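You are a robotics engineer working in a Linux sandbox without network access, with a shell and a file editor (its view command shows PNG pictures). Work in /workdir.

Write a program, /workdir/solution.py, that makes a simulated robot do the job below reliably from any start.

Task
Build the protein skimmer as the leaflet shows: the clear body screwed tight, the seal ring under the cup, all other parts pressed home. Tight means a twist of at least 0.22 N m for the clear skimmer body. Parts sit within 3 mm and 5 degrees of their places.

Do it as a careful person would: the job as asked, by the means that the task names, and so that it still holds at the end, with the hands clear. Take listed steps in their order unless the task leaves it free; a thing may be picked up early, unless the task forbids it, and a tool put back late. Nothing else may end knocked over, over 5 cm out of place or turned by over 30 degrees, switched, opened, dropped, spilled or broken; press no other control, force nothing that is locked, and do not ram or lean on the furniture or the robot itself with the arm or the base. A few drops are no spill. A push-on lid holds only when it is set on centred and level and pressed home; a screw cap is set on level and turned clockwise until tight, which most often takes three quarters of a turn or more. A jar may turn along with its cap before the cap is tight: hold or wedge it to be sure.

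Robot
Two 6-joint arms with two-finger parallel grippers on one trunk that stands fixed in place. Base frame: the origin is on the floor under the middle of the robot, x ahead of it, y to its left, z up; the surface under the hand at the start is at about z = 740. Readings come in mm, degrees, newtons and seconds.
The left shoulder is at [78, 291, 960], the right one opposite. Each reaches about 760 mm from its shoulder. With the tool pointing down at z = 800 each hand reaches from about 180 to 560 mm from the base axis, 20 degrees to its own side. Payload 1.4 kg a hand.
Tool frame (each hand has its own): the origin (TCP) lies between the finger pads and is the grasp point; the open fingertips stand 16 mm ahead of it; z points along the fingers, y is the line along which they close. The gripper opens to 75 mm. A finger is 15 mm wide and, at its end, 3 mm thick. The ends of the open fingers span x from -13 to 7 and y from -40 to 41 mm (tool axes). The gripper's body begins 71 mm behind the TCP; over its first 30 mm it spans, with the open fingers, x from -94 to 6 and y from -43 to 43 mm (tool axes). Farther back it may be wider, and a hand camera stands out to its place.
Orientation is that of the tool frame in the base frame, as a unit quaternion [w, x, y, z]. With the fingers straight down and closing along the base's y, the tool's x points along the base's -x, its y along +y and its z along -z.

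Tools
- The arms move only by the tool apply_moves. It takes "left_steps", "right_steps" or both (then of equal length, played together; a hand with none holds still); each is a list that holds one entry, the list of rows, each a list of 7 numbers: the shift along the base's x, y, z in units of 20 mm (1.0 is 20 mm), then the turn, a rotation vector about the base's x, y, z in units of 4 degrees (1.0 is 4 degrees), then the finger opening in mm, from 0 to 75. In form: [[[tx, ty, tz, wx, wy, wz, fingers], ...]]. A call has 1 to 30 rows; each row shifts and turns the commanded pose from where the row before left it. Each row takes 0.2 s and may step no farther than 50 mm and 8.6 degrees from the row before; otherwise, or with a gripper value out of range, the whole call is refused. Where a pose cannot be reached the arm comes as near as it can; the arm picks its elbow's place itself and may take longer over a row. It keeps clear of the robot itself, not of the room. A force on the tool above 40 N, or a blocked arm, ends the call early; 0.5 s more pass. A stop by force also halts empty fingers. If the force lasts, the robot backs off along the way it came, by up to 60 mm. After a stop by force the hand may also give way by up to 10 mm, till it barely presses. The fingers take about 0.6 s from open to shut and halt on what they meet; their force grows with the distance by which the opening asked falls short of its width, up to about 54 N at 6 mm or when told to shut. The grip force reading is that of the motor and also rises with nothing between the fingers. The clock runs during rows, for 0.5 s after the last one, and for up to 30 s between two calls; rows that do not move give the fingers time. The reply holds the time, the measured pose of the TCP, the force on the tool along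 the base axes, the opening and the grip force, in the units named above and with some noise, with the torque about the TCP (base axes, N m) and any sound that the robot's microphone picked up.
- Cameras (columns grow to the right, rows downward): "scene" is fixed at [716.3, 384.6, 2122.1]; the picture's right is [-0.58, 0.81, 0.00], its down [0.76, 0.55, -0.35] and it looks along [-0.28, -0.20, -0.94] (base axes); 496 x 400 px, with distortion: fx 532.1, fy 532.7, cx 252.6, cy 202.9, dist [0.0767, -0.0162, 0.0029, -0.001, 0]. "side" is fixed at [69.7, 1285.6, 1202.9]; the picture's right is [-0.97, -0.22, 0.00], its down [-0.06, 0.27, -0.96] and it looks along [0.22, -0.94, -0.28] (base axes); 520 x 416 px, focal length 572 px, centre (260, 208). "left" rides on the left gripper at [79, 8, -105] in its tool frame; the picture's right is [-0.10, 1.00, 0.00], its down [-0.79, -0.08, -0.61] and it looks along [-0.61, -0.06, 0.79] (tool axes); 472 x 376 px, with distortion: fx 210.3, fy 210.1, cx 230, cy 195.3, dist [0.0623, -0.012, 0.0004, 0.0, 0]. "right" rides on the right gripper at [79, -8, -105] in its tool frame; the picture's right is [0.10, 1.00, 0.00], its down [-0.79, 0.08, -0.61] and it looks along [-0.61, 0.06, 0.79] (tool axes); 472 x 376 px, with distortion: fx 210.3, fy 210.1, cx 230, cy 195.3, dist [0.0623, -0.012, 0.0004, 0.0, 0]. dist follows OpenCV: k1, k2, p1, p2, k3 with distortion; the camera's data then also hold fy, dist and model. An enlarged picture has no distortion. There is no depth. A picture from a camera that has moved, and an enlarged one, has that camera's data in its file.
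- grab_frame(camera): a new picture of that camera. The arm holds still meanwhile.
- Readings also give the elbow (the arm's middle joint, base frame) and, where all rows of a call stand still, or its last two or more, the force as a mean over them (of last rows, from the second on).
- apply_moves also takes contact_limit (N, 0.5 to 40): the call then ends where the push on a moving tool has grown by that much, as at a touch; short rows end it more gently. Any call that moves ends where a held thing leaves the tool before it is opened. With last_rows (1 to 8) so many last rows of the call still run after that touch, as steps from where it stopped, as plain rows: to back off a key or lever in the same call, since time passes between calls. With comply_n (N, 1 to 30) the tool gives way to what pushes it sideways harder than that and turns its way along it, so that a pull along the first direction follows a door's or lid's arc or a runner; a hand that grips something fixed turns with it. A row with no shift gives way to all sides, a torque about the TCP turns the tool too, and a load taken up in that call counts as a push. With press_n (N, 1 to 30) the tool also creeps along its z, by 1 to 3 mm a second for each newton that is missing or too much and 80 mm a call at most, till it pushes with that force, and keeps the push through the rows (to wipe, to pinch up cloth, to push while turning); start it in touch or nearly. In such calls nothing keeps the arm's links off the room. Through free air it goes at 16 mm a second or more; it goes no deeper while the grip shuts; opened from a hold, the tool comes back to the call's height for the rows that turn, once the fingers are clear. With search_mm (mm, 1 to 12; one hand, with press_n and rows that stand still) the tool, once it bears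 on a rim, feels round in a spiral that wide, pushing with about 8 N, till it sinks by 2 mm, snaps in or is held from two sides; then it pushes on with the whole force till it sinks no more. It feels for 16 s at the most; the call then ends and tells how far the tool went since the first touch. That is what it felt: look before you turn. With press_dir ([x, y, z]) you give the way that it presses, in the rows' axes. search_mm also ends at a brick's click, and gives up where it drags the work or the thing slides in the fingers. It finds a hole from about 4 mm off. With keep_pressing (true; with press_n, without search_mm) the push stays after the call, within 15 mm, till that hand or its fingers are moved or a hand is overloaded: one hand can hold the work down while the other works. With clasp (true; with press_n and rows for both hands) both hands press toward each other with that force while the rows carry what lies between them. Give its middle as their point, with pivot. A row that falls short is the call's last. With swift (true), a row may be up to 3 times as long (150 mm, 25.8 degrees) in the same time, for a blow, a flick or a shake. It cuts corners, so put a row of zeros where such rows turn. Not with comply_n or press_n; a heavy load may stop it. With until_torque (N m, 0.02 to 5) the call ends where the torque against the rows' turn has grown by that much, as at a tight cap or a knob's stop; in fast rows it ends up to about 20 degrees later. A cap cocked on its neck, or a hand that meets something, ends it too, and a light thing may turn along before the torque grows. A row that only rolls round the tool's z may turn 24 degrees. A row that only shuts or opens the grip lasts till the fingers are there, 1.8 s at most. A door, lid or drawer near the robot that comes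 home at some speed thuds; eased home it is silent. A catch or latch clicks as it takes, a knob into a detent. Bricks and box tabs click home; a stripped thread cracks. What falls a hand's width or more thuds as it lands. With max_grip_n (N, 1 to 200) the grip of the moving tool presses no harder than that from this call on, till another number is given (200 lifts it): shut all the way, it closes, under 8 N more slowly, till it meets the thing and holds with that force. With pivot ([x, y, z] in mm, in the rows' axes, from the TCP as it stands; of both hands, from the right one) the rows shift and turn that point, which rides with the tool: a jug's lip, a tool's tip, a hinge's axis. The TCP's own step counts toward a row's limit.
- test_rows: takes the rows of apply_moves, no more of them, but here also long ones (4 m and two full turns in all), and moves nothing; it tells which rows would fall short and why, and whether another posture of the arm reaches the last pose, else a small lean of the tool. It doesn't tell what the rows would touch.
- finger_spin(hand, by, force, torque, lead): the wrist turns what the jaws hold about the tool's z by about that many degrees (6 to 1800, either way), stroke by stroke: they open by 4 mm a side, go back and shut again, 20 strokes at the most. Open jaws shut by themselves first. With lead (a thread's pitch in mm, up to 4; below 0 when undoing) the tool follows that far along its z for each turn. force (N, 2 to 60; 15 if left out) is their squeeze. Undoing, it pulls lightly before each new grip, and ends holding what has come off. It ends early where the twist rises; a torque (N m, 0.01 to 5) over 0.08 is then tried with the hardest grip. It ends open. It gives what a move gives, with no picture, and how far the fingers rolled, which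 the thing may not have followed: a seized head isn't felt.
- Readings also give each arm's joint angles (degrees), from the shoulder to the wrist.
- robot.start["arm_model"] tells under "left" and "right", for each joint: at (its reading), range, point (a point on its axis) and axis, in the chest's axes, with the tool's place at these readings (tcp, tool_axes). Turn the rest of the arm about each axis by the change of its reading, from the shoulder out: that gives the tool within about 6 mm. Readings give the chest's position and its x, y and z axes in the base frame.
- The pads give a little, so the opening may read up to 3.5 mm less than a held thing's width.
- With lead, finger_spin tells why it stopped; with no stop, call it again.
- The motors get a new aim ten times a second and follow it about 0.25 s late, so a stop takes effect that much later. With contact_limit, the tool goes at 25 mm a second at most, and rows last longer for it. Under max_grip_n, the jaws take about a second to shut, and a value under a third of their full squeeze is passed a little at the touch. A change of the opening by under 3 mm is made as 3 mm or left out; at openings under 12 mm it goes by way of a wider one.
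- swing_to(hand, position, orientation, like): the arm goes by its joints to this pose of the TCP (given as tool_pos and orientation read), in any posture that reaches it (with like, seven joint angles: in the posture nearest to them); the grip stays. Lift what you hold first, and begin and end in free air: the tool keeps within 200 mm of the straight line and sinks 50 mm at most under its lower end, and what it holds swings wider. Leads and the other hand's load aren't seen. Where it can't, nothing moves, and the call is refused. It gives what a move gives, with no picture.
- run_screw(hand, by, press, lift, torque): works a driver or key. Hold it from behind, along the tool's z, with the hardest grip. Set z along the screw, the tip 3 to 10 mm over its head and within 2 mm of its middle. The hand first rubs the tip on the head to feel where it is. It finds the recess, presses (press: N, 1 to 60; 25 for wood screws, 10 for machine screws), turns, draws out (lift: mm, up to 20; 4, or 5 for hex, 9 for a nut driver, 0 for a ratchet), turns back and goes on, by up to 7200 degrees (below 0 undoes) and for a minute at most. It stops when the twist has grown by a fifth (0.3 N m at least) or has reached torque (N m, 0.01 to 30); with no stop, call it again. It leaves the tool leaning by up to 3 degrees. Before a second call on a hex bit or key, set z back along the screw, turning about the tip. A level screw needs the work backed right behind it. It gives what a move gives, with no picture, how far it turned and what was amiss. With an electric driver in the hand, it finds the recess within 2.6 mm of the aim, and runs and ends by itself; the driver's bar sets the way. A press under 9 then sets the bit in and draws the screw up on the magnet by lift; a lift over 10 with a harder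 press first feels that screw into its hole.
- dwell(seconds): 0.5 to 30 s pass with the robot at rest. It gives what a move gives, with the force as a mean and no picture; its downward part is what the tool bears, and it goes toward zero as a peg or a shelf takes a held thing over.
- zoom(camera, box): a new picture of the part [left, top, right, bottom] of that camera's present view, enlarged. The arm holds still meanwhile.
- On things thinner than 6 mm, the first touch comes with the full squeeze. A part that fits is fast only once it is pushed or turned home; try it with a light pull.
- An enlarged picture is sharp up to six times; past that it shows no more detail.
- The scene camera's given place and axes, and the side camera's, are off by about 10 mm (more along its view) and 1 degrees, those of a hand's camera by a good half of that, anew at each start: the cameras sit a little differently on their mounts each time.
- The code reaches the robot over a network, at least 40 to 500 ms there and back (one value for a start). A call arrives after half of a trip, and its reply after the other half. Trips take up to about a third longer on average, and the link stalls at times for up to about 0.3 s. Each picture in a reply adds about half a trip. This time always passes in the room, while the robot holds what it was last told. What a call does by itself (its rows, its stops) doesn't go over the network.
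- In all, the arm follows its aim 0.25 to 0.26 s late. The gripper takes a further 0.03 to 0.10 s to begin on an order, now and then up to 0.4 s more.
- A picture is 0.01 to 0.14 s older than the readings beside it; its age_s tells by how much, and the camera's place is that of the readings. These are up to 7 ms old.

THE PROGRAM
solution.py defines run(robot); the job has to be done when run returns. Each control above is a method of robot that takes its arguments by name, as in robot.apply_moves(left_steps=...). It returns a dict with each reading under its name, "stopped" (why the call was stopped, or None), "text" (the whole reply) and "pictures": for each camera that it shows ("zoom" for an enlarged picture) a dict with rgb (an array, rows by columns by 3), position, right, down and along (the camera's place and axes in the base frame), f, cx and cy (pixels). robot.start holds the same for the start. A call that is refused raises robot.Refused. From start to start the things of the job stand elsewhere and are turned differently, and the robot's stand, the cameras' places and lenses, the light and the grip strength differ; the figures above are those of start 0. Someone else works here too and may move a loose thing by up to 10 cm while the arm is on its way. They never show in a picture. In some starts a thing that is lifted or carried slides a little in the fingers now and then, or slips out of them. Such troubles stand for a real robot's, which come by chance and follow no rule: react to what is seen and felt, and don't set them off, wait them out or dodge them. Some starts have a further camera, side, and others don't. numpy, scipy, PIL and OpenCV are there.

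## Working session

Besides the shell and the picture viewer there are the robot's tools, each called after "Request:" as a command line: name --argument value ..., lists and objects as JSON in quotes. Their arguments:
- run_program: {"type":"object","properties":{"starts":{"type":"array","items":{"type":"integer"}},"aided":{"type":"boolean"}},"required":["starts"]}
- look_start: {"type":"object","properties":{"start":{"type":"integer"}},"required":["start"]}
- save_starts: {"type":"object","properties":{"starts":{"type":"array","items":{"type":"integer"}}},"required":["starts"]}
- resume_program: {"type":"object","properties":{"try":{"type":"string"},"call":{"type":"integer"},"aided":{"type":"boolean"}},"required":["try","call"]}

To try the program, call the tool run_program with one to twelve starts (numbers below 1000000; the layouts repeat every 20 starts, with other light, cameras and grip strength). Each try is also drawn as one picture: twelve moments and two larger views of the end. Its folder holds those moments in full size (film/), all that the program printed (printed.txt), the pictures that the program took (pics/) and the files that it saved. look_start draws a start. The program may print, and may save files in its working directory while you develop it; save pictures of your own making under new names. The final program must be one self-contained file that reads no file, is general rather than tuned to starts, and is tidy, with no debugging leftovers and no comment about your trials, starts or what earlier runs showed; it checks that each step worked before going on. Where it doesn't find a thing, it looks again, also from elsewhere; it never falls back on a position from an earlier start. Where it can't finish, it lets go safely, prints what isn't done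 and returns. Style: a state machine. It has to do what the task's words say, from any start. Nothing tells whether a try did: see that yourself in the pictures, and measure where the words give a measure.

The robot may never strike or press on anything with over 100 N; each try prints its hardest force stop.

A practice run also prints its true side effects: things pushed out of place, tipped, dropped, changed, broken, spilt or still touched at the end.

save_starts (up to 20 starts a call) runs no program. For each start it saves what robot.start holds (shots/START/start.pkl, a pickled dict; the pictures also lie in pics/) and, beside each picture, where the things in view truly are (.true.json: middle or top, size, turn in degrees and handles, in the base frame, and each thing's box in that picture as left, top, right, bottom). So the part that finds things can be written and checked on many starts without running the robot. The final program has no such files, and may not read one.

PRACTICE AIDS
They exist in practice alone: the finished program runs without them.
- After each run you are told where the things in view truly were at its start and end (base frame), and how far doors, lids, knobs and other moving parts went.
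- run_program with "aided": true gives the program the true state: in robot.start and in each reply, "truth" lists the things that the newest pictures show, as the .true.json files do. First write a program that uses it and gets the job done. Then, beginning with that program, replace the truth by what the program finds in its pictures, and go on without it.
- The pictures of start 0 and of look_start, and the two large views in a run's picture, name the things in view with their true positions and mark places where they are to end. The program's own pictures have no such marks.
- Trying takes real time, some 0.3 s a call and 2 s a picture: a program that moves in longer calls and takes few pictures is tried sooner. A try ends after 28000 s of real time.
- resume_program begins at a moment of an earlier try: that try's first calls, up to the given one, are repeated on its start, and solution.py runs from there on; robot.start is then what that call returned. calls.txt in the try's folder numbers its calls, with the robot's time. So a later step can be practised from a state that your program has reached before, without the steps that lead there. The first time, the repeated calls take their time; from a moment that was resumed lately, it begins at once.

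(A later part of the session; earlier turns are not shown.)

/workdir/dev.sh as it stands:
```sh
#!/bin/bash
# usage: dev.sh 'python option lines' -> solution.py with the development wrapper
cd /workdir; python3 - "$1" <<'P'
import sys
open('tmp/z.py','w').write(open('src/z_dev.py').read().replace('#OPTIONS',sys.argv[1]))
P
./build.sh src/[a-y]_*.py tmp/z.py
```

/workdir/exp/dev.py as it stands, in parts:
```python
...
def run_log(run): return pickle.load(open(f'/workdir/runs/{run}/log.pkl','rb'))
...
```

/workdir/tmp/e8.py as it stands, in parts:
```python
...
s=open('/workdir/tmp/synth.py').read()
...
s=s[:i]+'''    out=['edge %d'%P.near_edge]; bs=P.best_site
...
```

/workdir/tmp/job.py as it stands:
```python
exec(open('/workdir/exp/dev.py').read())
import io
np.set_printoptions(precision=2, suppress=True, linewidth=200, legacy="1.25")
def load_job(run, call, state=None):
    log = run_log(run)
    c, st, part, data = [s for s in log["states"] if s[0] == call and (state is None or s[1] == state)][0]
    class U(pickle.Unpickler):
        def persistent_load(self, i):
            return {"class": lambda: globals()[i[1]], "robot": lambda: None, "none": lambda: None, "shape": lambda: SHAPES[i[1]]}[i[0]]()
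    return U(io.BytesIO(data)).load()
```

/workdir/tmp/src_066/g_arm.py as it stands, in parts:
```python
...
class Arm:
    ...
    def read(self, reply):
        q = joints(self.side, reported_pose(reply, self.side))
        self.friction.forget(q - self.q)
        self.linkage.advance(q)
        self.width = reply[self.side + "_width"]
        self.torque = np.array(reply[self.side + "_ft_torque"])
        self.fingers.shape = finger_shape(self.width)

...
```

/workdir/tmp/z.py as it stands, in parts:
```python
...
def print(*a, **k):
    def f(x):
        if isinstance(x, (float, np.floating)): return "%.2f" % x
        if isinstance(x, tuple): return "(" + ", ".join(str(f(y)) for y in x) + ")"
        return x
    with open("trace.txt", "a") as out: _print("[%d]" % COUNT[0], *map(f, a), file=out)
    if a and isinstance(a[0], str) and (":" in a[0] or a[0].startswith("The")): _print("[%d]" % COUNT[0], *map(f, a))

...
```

View /workdir/tmp/a.png

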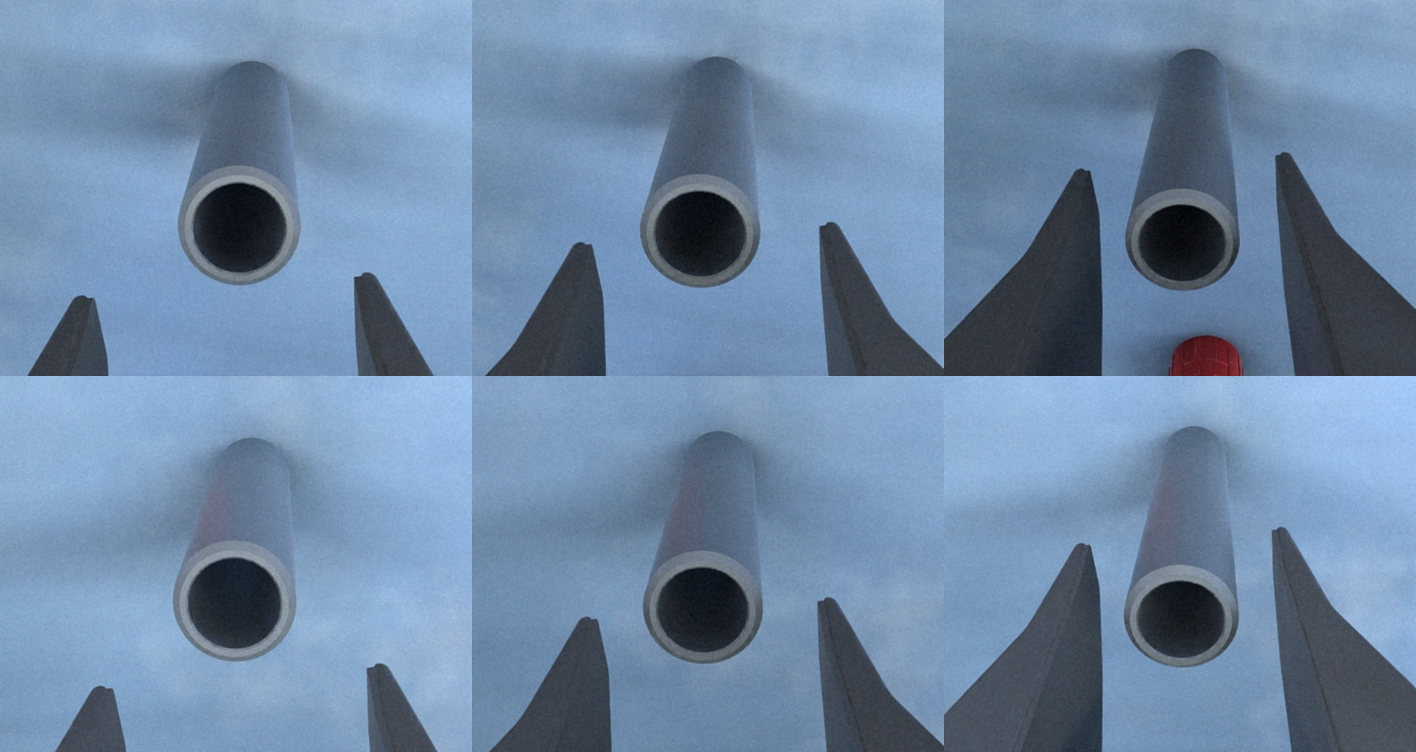

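```bash
cd /workdir && sed -n 60,217p src/f_belief.py; sed -n 2620,2630p runs/064_start174/solution.py; sed -n 118,169p src/z_dev.py
```

```text
        J = self.parent.slope(pivot) if self.parent else np.zeros((6, len(self.belief.P)))
        J[:, self.slots] += self.own_slope(pivot)
        return J

    def loosen(self, shift, turn, axes=np.eye(3), pivot=None):
        """Allows for an unseen move."""
        B = np.linalg.solve(self.own_slope(self.T[:3, 3] if pivot is None else pivot), spreads(shift, turn, axes))
        self.belief.P[self.slots, self.slots] += B @ B.T

    def hand_over(self, parent):
        """From now on it rides on another parent, or on none."""
        T = self.T
        J = self.slope(T[:3, 3]) - (parent.slope(T[:3, 3]) if parent else 0)
        self.belief.restate(self.slots, np.linalg.solve(self.own_slope(T[:3, 3]), J))
        self.parent, self.local = parent, inv(parent.T) @ T if parent else T

    def doubt(self, other, pivot):
        """The slope and the covariance of this frame's twist against another frame."""
        H = self.slope(pivot) - (other.slope(pivot) if other else 0)
        return H, H @ self.belief.P @ H.T

    def pin(self, T, pivot, shift, turn, axes=np.eye(3), other=None):
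        """Takes in that this frame is at T, within these spreads along and about some axes."""
        A = np.kron(np.eye(2), axes.T)
        self.belief.measure(A @ self.doubt(other, pivot)[0], A @ twist_between(self.T, T, pivot),
                            np.diag(spreads(shift, turn)))


class Part(Frame, Thing):
    """A thing of the job, or one that stands in the way."""

    def __init__(self, belief, name):
        Frame.__init__(self, belief, np.eye(4))
        self.name, self.shape = name, SHAPES.get(name)
        self.found = False
        self.rest = RESTS.get(name, (0,))[0]  # the slant at which it last stood or lay; None after a fall

    @property
    def known(self):
        return self.found and (not isinstance(self.parent, Part) or self.parent.known)

    def forget(self):
        self.put(self.T)
        self.found = False

    @property
    def middle(self):
        return at(self.T, middle(self.name))

    @property
    def slant(self):
        return angle_between(self.axis, EZ) / DEG

    def odds(self):
        """How likely each way to rest is."""
        expected, other = (RESTS[self.name][0], 0.8) if self.rest is None else (self.rest, 0.5)
        slants = RESTS[self.name] + (PROPPED.get(self.name, ()) if self.rest is None else ())
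        return {slant: 1.0 if slant == expected else other for slant in slants}

    def nearest_rest(self):
        return min(RESTS[self.name], key=lambda slant: abs(slant - self.slant))

    def rest_pose(self):
        """The pose in which it would come to rest on the table from where it is."""
        model = resting(self.name, self.nearest_rest(), azimuth(self.axis), self.middle[:2])
        T = turned(self.T, turn_onto(self.axis, model[:3, 2]), self.middle)
        return shifted(T, at(model, middle(self.name)) - self.middle)

    def stand(self, T, shift, turn, propped=False):
        """It has been found at about T: resting on the table, or else propped up by something."""
        self.put(T)
        if propped:
            self.loosen((0, 0, 8), (5 * DEG, 5 * DEG, 0), pivot=self.middle)
        else:
            self.put(self.rest_pose())
        self.found = True
        self.jostle(shift, turn)

    def jostle(self, shift, turn):
        """Allows for an unseen move along the table."""
        spins = self.name not in ROUND or abs(self.axis[2]) < 0.99
        self.loosen((shift, shift, 0.1), (0.1 * DEG, 0.1 * DEG, turn if spins else 0.1 * DEG), pivot=self.middle)


class Linkage:
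    """Where an arm truly is at given joint readings. Its errors: the joints' zeros, the place and tilt of
    its root, the sag of four joints under the hand's weight, and a rest that wanders as the arm moves."""
    ZEROS, SHIFT, TILT, SAG, WANDER = slice(0, 6), slice(6, 9), slice(9, 12), slice(12, 16), slice(16, 22)
    WANDER_SPREAD = np.r_[[2.0] * 3, [0.4 * DEG] * 3]
    HAND_MIDDLE = vec(-40, 0, -100)

    def __init__(self, belief, side, q):
        self.belief, self.side = belief, side
        self.slots = belief.enlist(self, 22)
        self.errors = np.zeros(22)
        self.errors[self.SAG] = vec(2, 2, 9, 12) * DEG
        usual = joints(side, tool_pose(SHOULDER[side] + vec(340, 0, -80), 0.0, 0.0))
        self.usual_levers = 0.0
        self.usual_levers = self.levers(usual)
        B = np.diag(np.r_[vec(1.5, 2.5, 2.5, 5, 4, 4) * DEG, [7] * 3, [DEG] * 3, vec(4, 4, 5, 6) * DEG,
                          self.WANDER_SPREAD])
        B[self.SHIFT, self.ZEROS] = -jacobian(side, usual)[:3] @ B[self.ZEROS, self.ZEROS]
        belief.P[self.slots, self.slots] = B @ B.T
        self.q, self.T = q, self.chain(q)[0]

    def levers(self, q):
        T, points, axes = chain(self.side, q)
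        arms = at(T, self.HAND_MIDDLE)[..., None, :] - points[..., 1:5, :]
        return cross(axes[..., 1:5, :], arms)[..., 2] / -1000 - self.usual_levers

    def joint_errors(self, q):
        errors = self.errors[self.ZEROS] + 0 * q
        errors[..., 1:5] += self.errors[self.SAG] * self.levers(q)
        return errors

    def root(self):
        return twisted(np.eye(4), np.r_[self.errors[self.SHIFT], self.errors[self.TILT]], SHOULDER[self.side])

    def chain(self, q):
        """The tool's true pose, a point on each joint's axis, and these axes."""
        T, points, axes = chain(self.side, q + self.joint_errors(q))
        root, wander = self.root(), self.errors[self.WANDER]
        T = root @ T
        T = pose(T[..., :3, 3] + wander[:3], rot(wander[3:]) @ T[..., :3, :3])
        return T, at(root, points), axes @ root[:3, :3].T

    def solve(self, T):
        """The joint readings at which the tool truly is at T."""
        wander = self.errors[self.WANDER]
        true = joints(self.side, inv(self.root()) @ pose(T[..., :3, 3] - wander[:3], rot(-wander[3:]) @ T[..., :3, :3]))
        q = true - self.errors[self.ZEROS]
        for _ in range(2):
            q = true - self.joint_errors(q)
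        return q

    def advance(self, q):
        """Takes in new joint readings."""
        before, self.q, self.T = self.T, q, self.chain(q)[0]
        distance, angle = gap(before, self.T)
        kept = math.exp(-distance / 400 - angle / (70 * DEG))
        wander = np.arange(len(self.belief.P))[self.slots][self.WANDER]
        self.belief.P[wander] *= kept
        self.belief.P[:, wander] *= kept
        self.belief.P[wander, wander] += (1 - kept ** 2) * self.WANDER_SPREAD ** 2
        self.errors[self.WANDER] *= kept
        self.T = self.chain(q)[0]

    def correct(self, step):
        self.errors += step
        self.T = self.chain(self.q)[0]

    def slope(self, pivot):
        T, points, axes = self.chain(self.q)
        by_joint = np.vstack([cross(axes, pivot - points).T, axes.T])
        J = np.zeros((6, len(self.belief.P)))
        J[:, self.slots] = np.hstack([by_joint, moved_pivot(SHOULDER[self.side], pivot),
                                      by_joint[:, 1:5] * self.levers(self.q), moved_pivot(T[:3, 3], pivot)])
        return J


# ---- development wrapper (not in the final program)
import pickle, time, io, os, traceback
np.set_printoptions(precision=2, suppress=True, linewidth=200, legacy="1.25")
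RESUME = None
STOP_AT = SEED = DROPS = None
RESUME=[("061_start156",460,"recover"),("061_start158",583,"recover"),("061_start174",485,"choose"),("061_start161",110,"recover")]
FIRST=[]
def STOP_AT(job, state, part):
    if not FIRST: FIRST.append(job.todo[0])
    @functools.wraps(inner)
    def outer(self, *a):
        JOB[0] = self
        buf = io.BytesIO(); _P(buf).dump(self)
        part = self.part.name if self.part else ""
        LOG["states"].append((COUNT[0], name, part, buf.getvalue()))
        if TRUTH and part in TRUTH and name not in ("reach", "close_in"):
            t, b = TRUTH[part], TRUTH.get("base", {})
            print("   truth", t["centre"], t["tilt"], t["yaw"], t["foot_top_z"], "base", b.get("centre"), b.get("yaw"), b.get("tilt"))
        print("==", name, part, self.arm.side if self.arm else "", "wall %.0f cpu %.0f" % (time.time() - T0[0], time.process_time()), self.misfit() if part in SEATS else "")
        if STOP_AT and STOP_AT(self, name, part): raise _Stop
        try: return inner(self, *a)
        except Exception as e:
            if not isinstance(e, Trouble): _print(traceback.format_exc())
            raise
    setattr(Assembly, name, outer)
for _n in "survey calibrate choose reach close_in grasp set_down line_up press screw set_on regrip tamp unhook free_ring find_ring inspect release recover get_clear finish give_up put_by explore feel".split():
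    if hasattr(Assembly, _n): _wrap_state(_n)
T0 = [time.time()]

def run(robot):
    robot = Recorder(robot)
    try:
        if RESUME:
            def off(r):
                log = pickle.load(open("/workdir/runs/%s/log.pkl" % r[0], "rb"))
                last = [c[3] for c in log["calls"] if c[0] <= r[1] and "time_s" in c[3]][-1]
                return abs(last["time_s"] - robot.start.get("time_s", 0))
            chosen = min(RESUME, key=off) if isinstance(RESUME, list) else RESUME
            log = pickle.load(open("/workdir/runs/%s/log.pkl" % chosen[0], "rb"))
            call, state, _, data = [s for s in log["states"] if s[0] == chosen[1] and (len(chosen) < 3 or s[1] == chosen[2])][0]
            COUNT[0] = call
            job = _load(data, robot)
            if SEED: state = SEED(job, robot)
            def once():
                del job.survey
                return getattr(job, state)
            job.survey = once
            job.run()
        else:
            if "scene" not in robot.start.get("pictures", {}):
                robot.start = {**robot.start, "pictures": {c: robot.grab_frame(camera=c)["pictures"][c] for c in ("scene", "left", "right")}}
            job = Assembly(robot)
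            if SEED: SEED(job, robot)
            job.run()
    except _Stop:
        pass
    except Exception:
        _print(traceback.format_exc())
    finally:
        pickle.dump(LOG, open("log.pkl", "wb"))
        _print("wall %.0f cpu %.0f calls %d" % (time.time() - T0[0], time.process_time(), COUNT[0]))
```

```bash
cd /workdir && sed -n 1,422p src/i_plan.py
```

```text
# ------------------------------------------------------------------ planning

PINCH = vec(0, 0, 10.5)  # the middle of the finger pads


class Grasp(NamedTuple):
    """Where a part can be pinched."""
    height: float  # on its axis
    width: float  # of what lies between the pads
    shallow: float = 0.0  # how much nearer to the fingertips than the middle of the pads
    dip: float = 0.0  # how much deeper the fingertips then go, unless they meet what the part lies on
    out: float = 0.0  # how far off the axis, for a part that is taken by its wall
    x: float = 0.0  # where that axis is in the part
    makeshift: bool = False  # good only for moving the part about on the table

    @property
    def opening(self):
        return min(75.0, self.width + 17)

    def hold(self, turn, lean=0.0, sign=1):
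        """The tool's pose in the part's frame."""
        pinch = pose(self.x * EX + self.height * EZ) @ spin(2, turn) @ pose(np.multiply.outer(sign * self.out, EY))
        return pinch @ spin(1, math.pi - lean) @ pose(-PINCH - EZ * self.shallow)


class Seat(NamedTuple):
    """Where a part goes. Heights are those of its origin in the frame of the part that takes it."""
    onto: str
    x: float
    home: float
    mouth: float  # where the two first meet
    clear: float  # where it has passed all that it goes over
    radius: float  # of the joint
    drop: float = 0.0  # how far above home it is let go


GRASPS = {
    "base": [Grasp(44, 20), Grasp(37, 28, x=DRAIN_X, makeshift=True), Grasp(60, 18, x=PUMP_X, makeshift=True)],
    "plate": [Grasp(17, 18), Grasp(18.5, 18)],
    "body": [Grasp(130.5, 38), Grasp(132, 38), Grasp(102, 48, makeshift=True),
             Grasp(78, 55, shallow=-3, makeshift=True), Grasp(4.5, 4.7, shallow=3, out=36.6, makeshift=True)],
    "ring": [Grasp(2, 4.6, shallow=7.5, dip=3, out=22)],
    "cup": [Grasp(46, 59)],
    "lid": [Grasp(22.5, 13), Grasp(24, 13)],
    "pipe": [Grasp(98, 20), Grasp(57, 20, makeshift=True), Grasp(17, 20, makeshift=True)],
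    "knob": [Grasp(14, 28), Grasp(18, 28)],
    "tube": [Grasp(height, 7.8, shallow=5, dip=1.5, makeshift=height != 80) for height in (80, 50, 6, 94)],
    "muffler": [Grasp(27, 26, shallow=3), Grasp(21, 26, shallow=3.5, makeshift=True)],
}
COLLAR = Grasp(116.5, 49)  # round the collar on the body's neck, which carries the ring
CREST = Grasp(2, 4.6, shallow=6.5, out=22)  # the highest point of a ring that hangs on the neck's rim
SEATS = {"plate": Seat("base", 0, 48, 62, 62, 5), "body": Seat("base", 0, 34, 45, 68, 34),
         "ring": Seat("body", 0, 117, 135, 135, 19, 24), "cup": Seat("body", 0, 121, 135, 135, 19),
         "lid": Seat("cup", 0, 55, 61.6, 61.6, 26), "pipe": Seat("base", DRAIN_X, 28, 44, 44, 10),
         "knob": Seat("pipe", 0, 99, 114.4, 114.4, 10), "tube": Seat("base", PUMP_X, 50, 66, 66, 4),
         "muffler": Seat("tube", 0, 86, 100, 100, 4)}
BACK_OFF, LEAST_BACK_OFF, LIFT, HOVER = 45.0, 18.0, 40.0, 16.0
FIRM_PUSH = 27.0  # N
HOPELESS = 50.0  # the cost of a part that can't be taken or can't be fitted
HANDY = ("plate", "lid", "knob", "cup")  # parts that are easily moved out of the way


class Move(NamedTuple):
    """An arm takes a part with its tool at `hold` in the part's frame, and brings it to `goal`, or else home."""
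    name: str
    side: str
    grasp: Grasp
    hold: np.ndarray
    goal: Optional[np.ndarray]
    stopgap: bool = False  # the goal is only a place to be rid of the part


class Stop(NamedTuple):
    """A pose of a part on its way home, and the ways to hold it there."""
    T: np.ndarray
    stances: dict

    def link(self, other):
        """The cost of bringing the part to another stop in one move, and the kind of hold for it."""
        toll = 3 + gap(self.T, other.T)[0] / 200
        return min(((toll + cost + other.stances[key][0], key) for key, (cost, _) in self.stances.items()
                    if key in other.stances), default=(np.inf, None))


def backed(T, distance):
    return T @ pose((0, 0, -distance))


def upright(T):
    """The same pose of a round thing, with its y level."""
    return T if T[2, 2] > 0.99 else pose(T[:3, 3]) @ spin(2, azimuth(T[:3, 2])) @ spin(1, angle_between(T[:3, 2], EZ))


def home_pose(name, base):
    """Where a part belongs if the base stands at a pose."""
    if name == "base":
        return base
    return home_pose(SEATS[name].onto, base) @ pose((SEATS[name].x, 0, SEATS[name].home))


class Planner:
    """Chooses grasps, places and ways that the arms can manage without touching anything."""

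    def __init__(self, parts, arms):
        self.parts, self.arms = parts, arms
        self.near_edge = 300.0
        self.mishaps = []  # tool poses at which something has gone wrong

    def obstacles(self, *without):
        """All that stands about, but for some parts, and but for what rides on those or on a hand."""
        def stays(part):
            return part is None or isinstance(part, Part) and part.name not in without and stays(part.parent)

        return [TRUNK] + [part for part in self.parts.values() if part.known and stays(part)]

    def other(self, arm):
        return self.arms["right" if arm.side == "left" else "left"]

    @staticmethod
    def gaps(arm, q, things, opening=None, laden=True, most=60.0):
        """The room that an arm has at each of some joint readings, to the things and to the table."""
        centres, radii = arm.balls(q, opening, laden)
        radii = radii + 4 * (radii > 12.6)
        turret = (norm(centres - SHOULDER[arm.side]) - radii)[..., :-Arm.LINK_BALLS].min(-1) - 85
        return np.minimum(clearance(centres, radii, things, most), turret), (centres[..., 2] - radii).min(-1) - TABLE

    def effort(self, arm, tools, things, grasp, rise, fitting=False):
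        """How awkward each tool pose is to come to, along the fingers and from above; infinite if it can't be."""
        costs = np.full(len(tools), np.inf)
        q = arm.linkage.solve(np.stack([tools, backed(tools, BACK_OFF / 2), backed(tools, BACK_OFF),
                                        shifted(tools, EZ * rise)], 1))
        room = joint_room(q).min(1) / DEG
        fine = np.flatnonzero(room > 2.5)
        if len(fine):
            around, under = (g.min(1) for g in self.gaps(arm, q[fine], things, grasp.opening, False, 16))
            around = np.minimum(around, self.gaps(arm, q[fine, 0], things, grasp.width, False, 16)[0] + 1)
            cost = (np.maximum(10 - room[fine], 0) / 5) ** 2 + (np.maximum(16 - around, 0) / 7) ** 2 \
                + ((q[fine, 0, 4:] / (100 * DEG)) ** 2).sum(1) * 0.5 + 5 * np.maximum(0.3 - under, 0)
            if fitting:
                cost += self.press_cost(arm, tools[fine])
            costs[fine] = np.where((around > 2.5) & (under > -3), cost, np.inf)
        return costs

    def press_cost(self, arm, tools):
        """A firm push takes a command far beyond the tool, and that too has to keep clear of the trunk."""
        q = arm.linkage.solve(tools)
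        room = self.gaps(arm, q + arm.yield_to(q, -FIRM_PUSH * EZ, tools[:, None, :3, 3]), [TRUNK], 30, False, 10)[0]
        return (np.maximum(10 - room, 0) / 8) ** 2

    def misgivings(self, tools):
        """What speaks against tool poses besides the effort: jaws that are not level, and mishaps nearby."""
        return 20 * tools[:, 2, 1] ** 2 + sum(3.0 * (gap(tools, T)[0] < 50) * (gap(tools, T)[1] < 25 * DEG)
                                              for T in self.mishaps)

    def stances(self, name, T, things, fitting=False):
        """The ways to hold a part that is at T: for each arm and kind of hold, the cost and the best hold."""
        found, rise, leans, turns = {}, LIFT, range(-170, 181, 10), range(0, 360, 15)
        if name == "ring" and not fitting and T[2, 3] > TABLE + 10:  # the fingers close between the holder's rails
            turns, things = (90, 270), [thing for thing in things if thing is not self.parts["holder"]]
        if fitting:
            seat = SEATS[name]
            T, rise = shifted(T, seat.drop * EZ), seat.clear - seat.home + HOVER
            leans = [0] if name == "body" else range(-50, 51, 10)
        for rank, grasp in enumerate(GRASPS[name]):
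            if fitting and grasp.makeshift:
                continue
            kinds = np.array(list(itertools.product(leans, (1, -1) if grasp.out else (1,), turns)))
            tools = (upright(T) if name in ROUND else T) @ grasp.hold(kinds[:, 2] * DEG, kinds[:, 0] * DEG, kinds[:, 1])
            sound = (tools[:, 2, 2] < (0.2 if name == "body" else -0.4)) & (np.abs(tools[:, 2, 1]) < 0.72)
            hand = hand_balls(round(grasp.width + 5))
            sound[sound] = clearance(at(tools[sound], hand[:, :3]), hand[:, 3], [Thing(SHAPES[name], T)], 2) > 1.2
            kinds, tools = kinds[sound], tools[sound]
            steep = np.arccos(-tools[:, 2, 2].clip(-1, 1)) / ((22 if fitting else 45) * DEG)
            extra = steep ** 2 + self.misgivings(tools) + 0.2 * rank + 1.5 * grasp.makeshift
            for arm in self.arms.values():
                costs = self.effort(arm, tools, things, grasp, rise, fitting) + extra
                for k in np.argsort(costs)[:np.isfinite(costs).sum()]:
                    kind = (arm.side, grasp, *kinds[k, :2 if name in ROUND else 3])
                    found.setdefault(kind, (costs[k], inv(T) @ tools[k]))
        return found

    def stages(self, name, things):
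        """Poses in which a part can rest at roomy spots: in easy reach of each arm, in reach of both, and nearby."""
        grid = np.stack(np.meshgrid(np.arange(max(self.near_edge + 55, 260), 560, 25), np.arange(-475.0, 480, 25)), -1)
        grid = grid.reshape(-1, 2)
        column = np.stack([np.c_[grid, np.full(len(grid), TABLE + z)] for z in (8, 50, 100)], 1)
        room = np.minimum(clearance(column, 0.0, things, 120), grid[:, 0] - self.near_edge + 30)
        left, right = (norm(grid - shoulder[:2]) for shoulder in SHOULDER.values())
        away = (norm(grid - self.parts[name].middle[:2]) + np.abs(np.minimum(left, right) - 320)) / 2
        spots = []
        for far in (np.abs(left - 320), np.abs(right - 320), np.maximum(left, right) - 380) * 2 + (away,):
            merit = room - 0.35 * far - sum(200 * (norm(grid - spot) < 70) for spot in spots)
            spots.append(grid[np.where(room > 45, merit, merit - 500).argmax()])
        poses = [resting(name, slant, yaw * DEG, spot) for spot in spots
                 for slant in RESTS[name] if slant < 120
                 for yaw in (range(0, 360, 30) if slant or name not in ROUND else (0,))]
        return [T for T in poses if room_around(name, T, things) > (9 if T[2, 2] > 0.9 else 18)]

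    def next_move(self, name, site=None):
        """The first move of the cheapest series that brings a part home; or out of the way of the base's next site."""
        part, things = self.parts[name], self.obstacles(name)
        start = Stop(part.T, self.stances(name, part.T, things))
        if site is not None:
            things.append(Thing(SHAPES["base"], site))
        T = home_pose(name, self.parts["base"].T if site is None else site)
        home = Stop(T, self.stances(name, T, things, fitting=True))
        best, key = start.link(home) if site is None else (np.inf, None)
        goal = None
        if best > 8:
            stages = [Stop(T, self.stances(name, T, things)) for T in self.stages(name, things)]
            rolls = [3.0 * (stage.T[2, 2] < 0.9) for stage in stages]
            rest = [roll + stage.link(home)[0] for stage, roll in zip(stages, rolls)]
            for _ in range(2):
                onward = np.argsort(rest)[:30]
                rest = [min(cost, *(roll + stage.link(stages[k])[0] + rest[k] for k in onward))
                        for stage, roll, cost in zip(stages, rolls, rest)]
            for stage, later in zip(stages, rest):
                cost, first = start.link(stage)
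                if cost + later < best:
                    best, key, goal = cost + later, first, stage.T
        if key is None:
            raise Letdown(part, f"there is no way to bring the {name} home")
        return Move(name, *key[:2], start.stances[key][1], goal)

    def lay_by(self, arm, move):
        """A move that sets the held part down as it is held; best where it was meant to go, if that is still free."""
        name, things = arm.held.name, self.obstacles()
        stages = self.stages(name, things)
        if move.goal is not None and room_around(name, move.goal, things) > 10:
            stages.append(move.goal)
        costs = [self.placing(arm, move.grasp, T)[0] + 3.0 * (T[2, 2] < 0.9) - 5.0 * (T is move.goal) for T in stages]
        if min(costs, default=np.inf) == np.inf:
            raise Trouble(f"there is no place to set the {name} down")
        goal = stages[np.argmin(costs)]
        return move if goal is move.goal else move._replace(goal=goal, stopgap=True)

    def site_cost(self, site, names):
        """How awkward it is to take these parts, and to fit them, with the base at a site."""
        cost, built = 0.0, [Thing(SHAPES["base"], site)]
        for k, name in enumerate(names):
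            things = self.obstacles(*(n for n in ["base", *SEATS] if n not in names[k + 1:])) + built
            homes = self.stances(name, home_pose(name, site), things, fitting=True)
            starts = self.stances(name, self.parts[name].T, things)
            direct = min((starts[key][0] + homes[key][0] for key in starts if key in homes), default=np.inf)
            staged = 5 + sum(min((c for c, _ in ways.values()), default=HOPELESS) for ways in (starts, homes))
            cost += min(direct, staged)
            built.append(Thing(SHAPES[name], home_pose(name, site)))
        return cost

    def best_site(self, names, aside=()):
        """The least cost of fitting these parts, were some out of the way, and the base's move for that, if any."""
        base, things = self.parts["base"], self.obstacles("base", *aside)
        names = [name for name in names if name not in aside and self.parts[name].known]
        sites = np.array([standing(x, y, yaw=yaw * DEG) for x in range(270, 480, 15) for y in range(-200, 201, 20)
                          for yaw in range(0, 360, 15)])
        shell = at(sites, skin("base", 20)[:, :3])
        inside = shell[..., 0].min(1) > self.near_edge + 15
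        sites, shell = sites[inside], shell[inside]
        room = clearance(shell, 0.0, things)
        reach = np.array([norm(sites[:, :2, 3] - shoulder[:2]) for shoulder in SHOULDER.values()])
        rough = (np.maximum(reach - 390, 0) ** 2).sum(0) / 2500 + (np.maximum(reach.min(0) - 390, 0) / 20) ** 2 \
            + ((60 - room) / 25) ** 2 + 1.5 * (1 - sites[:, 1, 0])
        starts = self.stances("base", base.T, things + [part for part in self.parts.values() if part.parent is base])
        best, move, tried = self.site_cost(base.T, names) - 3, None, []
        for site in sites[np.argsort(np.where(room > 14, rough, np.inf))[:min(300, (room > 14).sum())]]:
            if any(gap(site, other)[0] < 45 and gap(site, other)[1] < 40 * DEG for other in tried):
                continue
            tried.append(site)
            ends = self.stances("base", site, things)
            cost, key = min(((starts[key][0] + ends[key][0], key) for key in starts if key in ends), default=(0, None))
            cost += self.site_cost(site, names) if key else np.inf
            if cost < best:
                best, move = cost, Move("base", *key[:2], starts[key][1], site)
            if len(tried) >= (6 if best < HOPELESS + 10 else 20):
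                break
        return best, move

    def workable(self, names):
        """Whether the arms can reach the seats of these parts with the base where it is."""
        return all(self.stances(name, home_pose(name, self.parts["base"].T), [TRUNK], fitting=True) for name in names)

    def siting_move(self, names):
        """The next move toward having the base where these parts are easy to fit, if one is worth it.
        On a crowded table that may be to take a small part out of the way."""
        cost, move = self.best_site(names)
        if cost > HOPELESS + 10:
            aside = [name for name in HANDY if name in names and self.parts[name].known]
            lesser, wish = self.best_site(names, aside)
            if wish and lesser < cost - 30:
                shell = at(wish.goal, skin("base", 20)[:, :3])
                for name in aside:
                    if clearance(shell, 0.0, [self.parts[name]]) < 20:
                        return self.next_move(name, wish.goal)
        return move

    def placing(self, arm, grasp, goal, rise=LIFT, fitting=False):
        """The cost and the best tool pose to bring the held part to a goal; a round part may be spun for it."""
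        part = arm.held
        turns = np.arange(0, 360, 5) * DEG if part.name in ROUND else np.zeros(1)
        tools = shifted(goal, arm.overhang * EZ) @ spin(2, turns) @ inv(part.local)
        costs = self.effort(arm, tools, self.obstacles(), grasp, rise, fitting) + self.misgivings(tools)
        return costs.min(), tools[costs.argmin()]

    def sweep(self, arm, tool, seat, step):
        """Tool poses, a step apart, as far as the arm can turn about a seat's axis; half a turn at most."""
        tools = seat @ spin(2, np.arange(0, math.pi / abs(step)) * step) @ inv(seat) @ tool
        q, lifted = arm.linkage.solve(np.array([tools, backed(tools, LEAST_BACK_OFF)]))
        around = self.gaps(arm, q, self.obstacles("body", "plate"), GRASPS["body"][0].opening, False)[0]
        room = np.min([joint_room(q) / DEG - 5, joint_room(lifted) / DEG - 2, around - 10], 0)
        jumps = np.abs(np.diff(q, axis=0)).max(1) > 4 * abs(step)
        return tools[:1 + np.r_[jumps | (room[1:] < 0) & (room[1:] <= room[:-1]), True].argmax()]

    def to_neck(self, part, grasp, tools, extra):
        """The cheapest move to one of some tool poses at the body's neck."""
        costs = np.array([self.effort(arm, tools, self.obstacles("body", "ring"), grasp, LIFT) + extra
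                          for arm in self.arms.values()])
        if costs.min() == np.inf:
            raise Trouble("no hand can reach the body's neck")
        side, k = np.unravel_index(costs.argmin(), costs.shape)
        return Move(part.name, list(self.arms)[side], grasp, inv(part.T) @ tools[k], None)

    def astride(self, jaws):
        """A move that brings the fingers round the body's collar, closing as nearly along a direction as may be."""
        turns, leans = np.array(list(itertools.product(range(0, 360, 15), range(-20, 21, 10)))).T * DEG
        tools = self.parts["body"].T @ COLLAR.hold(turns, leans)
        extra = (leans / (15 * DEG)) ** 2 - 8 * (tools[:, :3, 1] @ jaws) ** 2
        return self.to_neck(self.parts["body"], COLLAR, tools, extra)

    def by_crest(self):
        """A move that takes the ring off the neck's rim, with the jaws level."""
        ring = self.parts["ring"]
        T = upright(ring.T)
        level = turned(T, turn_onto(ring.axis, EZ), at(T, vec(-CREST.out, 0, CREST.height)))
        signs, leans = np.array(list(itertools.product((1, -1), range(-10, 11, 5)))).T
        return self.to_neck(ring, CREST, level @ CREST.hold(signs * 90 * DEG, leans * DEG, signs), (leans / 3) ** 2)

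    def way_out(self, arm):
        """A tool pose close by that gets an arm clear, if there is one: back along the fingers, or up with a load."""
        tools = [shifted(arm.T, LIFT * EZ), backed(arm.T, BACK_OFF)][::1 if arm.held else -1]
        tools = np.array(tools + [blend(arm.T, T, 0.5) for T in tools])
        q = arm.linkage.solve(tools)
        things = self.obstacles() + [self.other(arm).bulk()]
        least = min(20, *self.gaps(arm, arm.q, things))
        fine = (joint_room(q) > DEG) & (np.minimum(*self.gaps(arm, q, things)) > least)
        return tools[fine.argmax()] if fine.any() else None

    def lookout(self, arm, point, marks, worker_q):
        """Joint readings from which an arm's camera sees marks around a point, across the working camera's view."""
        worker = self.other(arm)
        busy = [worker.bulk(q) for q in worker_q]
        bearing, rise, distance, skew = np.array(list(itertools.product(
            np.arange(0, 360, 15) * DEG, vec(14, 26, 40) * DEG, (220, 290, 380), vec(-25, 0, 25) * DEG))).T
        eyes = point + distance[:, None] * (heading(bearing) * np.cos(rise)[:, None] + EZ * np.sin(rise)[:, None])
        mount = vec(79, 0, -105)
        q = arm.linkage.solve(tool_pose(eyes, bearing + math.pi + skew, 72 * DEG - rise) @ pose(-mount))
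        fine = np.flatnonzero(joint_room(q) > 4 * DEG)
        around, under = self.gaps(arm, q[fine], self.obstacles() + busy, 75)
        fine = fine[np.minimum(around, under) > 35]
        own = at(worker.linkage.chain(worker_q[0])[0], mount) - point
        costs = 2 * np.cos(bearing - azimuth(own)) ** 2 + distance / 200 + rise + np.abs(skew)
        fingers = Thing(worker.fingers.shape, worker.linkage.chain(worker_q[0])[0])
        centres, radii = worker.balls(worker_q[0], laden=False)
        hiding = self.obstacles() + [fingers, Thing([Balls(centres[radii > 12.6], radii[radii > 12.6])], np.eye(4))]
        fine = fine[np.argsort(costs[fine])[:60]]
        for k in fine:
            costs[k] += 8 * np.mean(cast(hiding, eyes[k], unit(marks - eyes[k]))[0] < norm(marks - eyes[k]) - 2)
        return q[fine[np.argsort(costs[fine])[:3]]]

    def route(self, arm, goal):
        """Joint readings by way of which an arm comes to a goal with room to spare."""
        things = self.obstacles() + [self.other(arm).bulk()]
        ends = np.array([arm.q, goal])
        nodes = list(ends)
        at_ends = np.minimum(*self.gaps(arm, ends, things))
        for q, room in zip(ends, at_ends):
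            T = arm.linkage.chain(q)[0]
            inward = unit((SHOULDER[arm.side] - T[:3, 3]) * LEVEL)
            nodes += [arm.linkage.solve(shifted(T, EZ * up + inward * back))
                      for up, back in ((50, 0), (110, 0), (40, 90), (120, 80), (200, 50), (220, 150))]
            if room < 30:
                aside = shifted(T, 35 * heading(np.arange(0, 360, 45) * DEG) + 10 * EZ)
                postures = arm.linkage.solve(aside)
                k = np.argmax(self.gaps(arm, postures, things)[0] - 100 * (joint_room(postures) < 2 * DEG))
                nodes += [arm.linkage.solve(shifted(aside[k], EZ * up)) for up in (0, 60, 140)]
        for yaw in np.linspace(*ends[:, 0], 4):
            nodes += [arm.linkage.solve(tool_pose(SHOULDER[arm.side] + heading(yaw) * out + EZ * up, yaw, lean * DEG))
                      for out, up, lean in ((200, 40, 0), (260, 140, 25), (380, 190, 55))]
        nodes = np.array(nodes)
        nodes[2:] = nodes[2:].clip(JOINT_LOW + 5 * DEG, JOINT_HIGH - 5 * DEG)
        apart = norm((nodes[:, None] - nodes) * vec(420, 420, 360, 240, 190, 90))

        def price(a, b):
            q = np.linspace(nodes[a], nodes[b], 2 + int(apart[a, b] / 18))
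            room = np.minimum(*self.gaps(arm, q, things))
            from_ends = norm((q[:, None] - ends) * vec(420, 420, 360, 240, 190, 90))
            wanted = np.minimum((at_ends - 3 + 0.1 * from_ends).min(1), 24)
            if (room < np.minimum(wanted, 10)).any():
                return np.inf
            toll = 1 + (np.maximum(45 - room, 0) / 15) ** 2
            if arm.held:  # a load is best kept low and over the table
                x, _, z = at(arm.linkage.chain(q)[0], arm.held.local[:3, 3]).T
                toll += (np.maximum(self.near_edge + 60 - x, 0) / 30) ** 2 + ((z - TABLE) / 150) ** 2
            return 40 + 80 * np.maximum(wanted - room, 0).max() + apart[a, b] * toll.mean()

        queue, done = [(0.0, 0.0, [0], True)], set()
        while queue:
            _, spent, path, priced = heapq.heappop(queue)
            node = path[-1]
            if node in done:
                continue
            if not priced:
                spent += price(path[-2], node)
                if np.isfinite(spent):
                    heapq.heappush(queue, (spent + apart[node, 1], spent, path, True))
            elif node == 1:
                return nodes[path[1:]]
            else:
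                done.add(node)
                for onward in set(range(len(nodes))) - done:
                    guess = spent + 40 + apart[node, onward] + apart[onward, 1]
                    heapq.heappush(queue, (guess, spent, path + [onward], False))
        raise Trouble(f"there is no free way for the {arm.side} arm")
```

```bash
cd /workdir && ./dev.sh 'RESUME=[("061_start156",460,"recover"),("061_start174",485,"choose")]
_find=Search.find
def _flipped(self,name,world,odds):
    r=_find(self,name,world,odds)
    return [(s,turned(T,rot(EZ*math.pi),at(T,middle(name))) if name=="pipe" and abs(T[2,2])<0.5 and T[1,2]<0 else T) for s,T in r]
Search.find=_flipped
def SEED(job,robot):
    if job.todo[0]=="pipe": job.parts["pipe"].forget(); return "recover"
    return "choose"' && grep -n "== reach pipe\|== set_down pipe" runs/065_start156/trace.txt | head -3; python3 - <<'P'
exec(open('tmp/job.py').read())
log=run_log('065_start156')
c=[s[0] for s in log['states'] if s[1]=='reach' and s[2]=='pipe'][0]
p=load_job('065_start156',c,'reach').parts['pipe']; print(p.origin,p.axis)
print(load_job('061_start156',460,'recover').todo)
P
```

```text
76:[522] == reach pipe left wall 76 cpu 25 [ 93.3  -18.15  89.94]
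94:[535] == set_down pipe left wall 94 cpu 26 [90.99 19.94 90.29]
107:[545] == reach pipe left wall 116 cpu 32 [106.66 -18.43  90.  ]
[394.54 217.02 750.  ] [ 0.12 -0.99 -0.  ]
['pipe', 'knob', 'tube', 'muffler']
```

Request:
resume_program --try "061_start156" --call 460 --aided true

```text
start 156: the program ran to its end; ended at 1268 s after 339 calls; force stops 0; side effects: none; picture: runs/071_start156/film.png
truly, at the start (base frame, mm): skimmer base middle [288.0, 113.0, 773.0], turned -130.0 degrees; black seal ring middle [286.0, -313.0, 761.0], turned -63.0 degrees; red bubble plate middle [256.0, 325.0, 750.0], turned 78.0 degrees; clear skimmer body middle [457.0, -71.0, 773.0], turned -156.0 degrees; collection cup middle [340.0, -624.0, 771.0], turned -34.0 degrees; red cup lid middle [427.0, -221.0, 753.0], turned -53.0 degrees; grey drain pipe middle [431.0, 245.0, 797.0], turned -104.0 degrees; red level knob middle [474.0, 330.0, 754.0], turned 133.0 degrees; blue air tube middle [324.0, -386.0, 800.0], turned -63.0 degrees; white air muffler middle [258.0, -69.0, 753.0], turned -57.0 degrees; skimmer parts holder middle [300.0, -340.0, 754.0], turned -63.0 degrees; leaflet middle [696.0, -196.0, 873.0], turned -97.0 degrees
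truly, at the end (base frame, mm): skimmer base middle [321.0, 80.0, 773.0], turned 75.0 degrees; black seal ring middle [322.0, 80.0, 893.0], turned -148.0 degrees; red bubble plate middle [321.0, 80.0, 798.0], turned -21.0 degrees; clear skimmer body middle [321.0, 80.0, 842.0], turned 28.0 degrees; collection cup middle [321.0, 80.0, 926.0], turned 67.0 degrees; red cup lid middle [321.0, 80.0, 964.0], turned -16.0 degrees; grey drain pipe middle [339.0, 146.0, 826.0], turned 24.0 degrees; red level knob middle [338.0, 145.0, 881.0], turned 151.0 degrees; blue air tube middle [305.0, 16.0, 840.0], turned -91.0 degrees; white air muffler middle [305.0, 16.0, 897.0], turned -50.0 degrees; skimmer parts holder middle [300.0, -340.0, 754.0], turned -63.0 degrees; purple rock middle [319.0, 796.0, 765.0], turned -5.0 degrees
[549] choose: the pipe is nowhere to be seen
[686] press: the knob has not snapped in
[799] The skimmer is built.
wall 477 cpu 69 calls 799
```

Request:
resume_program --try "061_start174" --call 485 --aided true

```text
start 174: the program ran to its end; ended at 1058 s after 148 calls; force stops 1, the hardest at 40 N; side effects: none; picture: runs/072_start174/film.png
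truly, at the start (base frame, mm): skimmer base middle [379.0, -73.0, 773.0], turned 118.0 degrees; black seal ring middle [490.0, -277.0, 761.0], turned -95.0 degrees; red bubble plate middle [442.0, 105.0, 750.0], turned 33.0 degrees; clear skimmer body middle [590.0, 346.0, 773.0], turned -113.0 degrees; collection cup middle [357.0, -410.0, 771.0], turned 176.0 degrees; red cup lid middle [589.0, -237.0, 753.0], turned -87.0 degrees; grey drain pipe middle [405.0, 335.0, 797.0], turned -87.0 degrees; red level knob middle [543.0, -30.0, 754.0], turned -100.0 degrees; blue air tube middle [482.0, -359.0, 800.0], turned -95.0 degrees; white air muffler middle [440.0, -473.0, 753.0], turned -160.0 degrees; skimmer parts holder middle [487.0, -307.0, 754.0], turned -95.0 degrees
truly, at the end (base frame, mm): skimmer base middle [379.0, -73.0, 773.0], turned 118.0 degrees; black seal ring middle [379.0, -73.0, 893.0], turned 40.0 degrees; red bubble plate middle [379.0, -73.0, 798.0], turned 22.0 degrees; clear skimmer body middle [379.0, -73.0, 842.0], turned -129.0 degrees; collection cup middle [379.0, -73.0, 926.0], turned -132.0 degrees; red cup lid middle [379.0, -73.0, 964.0], turned -54.0 degrees; grey drain pipe middle [347.0, -13.0, 826.0], turned -58.0 degrees; red level knob middle [347.0, -13.0, 881.0], turned 116.0 degrees; blue air tube middle [410.0, -131.0, 840.0], turned -61.0 degrees; white air muffler middle [410.0, -131.0, 897.0], turned -77.0 degrees
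[507] grasp: the right arm was stopped: stopped in row 1 (right hand): the force on the tool passed its limit at 40 N (the readings are from after the stop); the commanded pose is now the measured one
[601] press: the muffler has not snapped in
[633] The skimmer is built.
wall 228 cpu 25 calls 633
```

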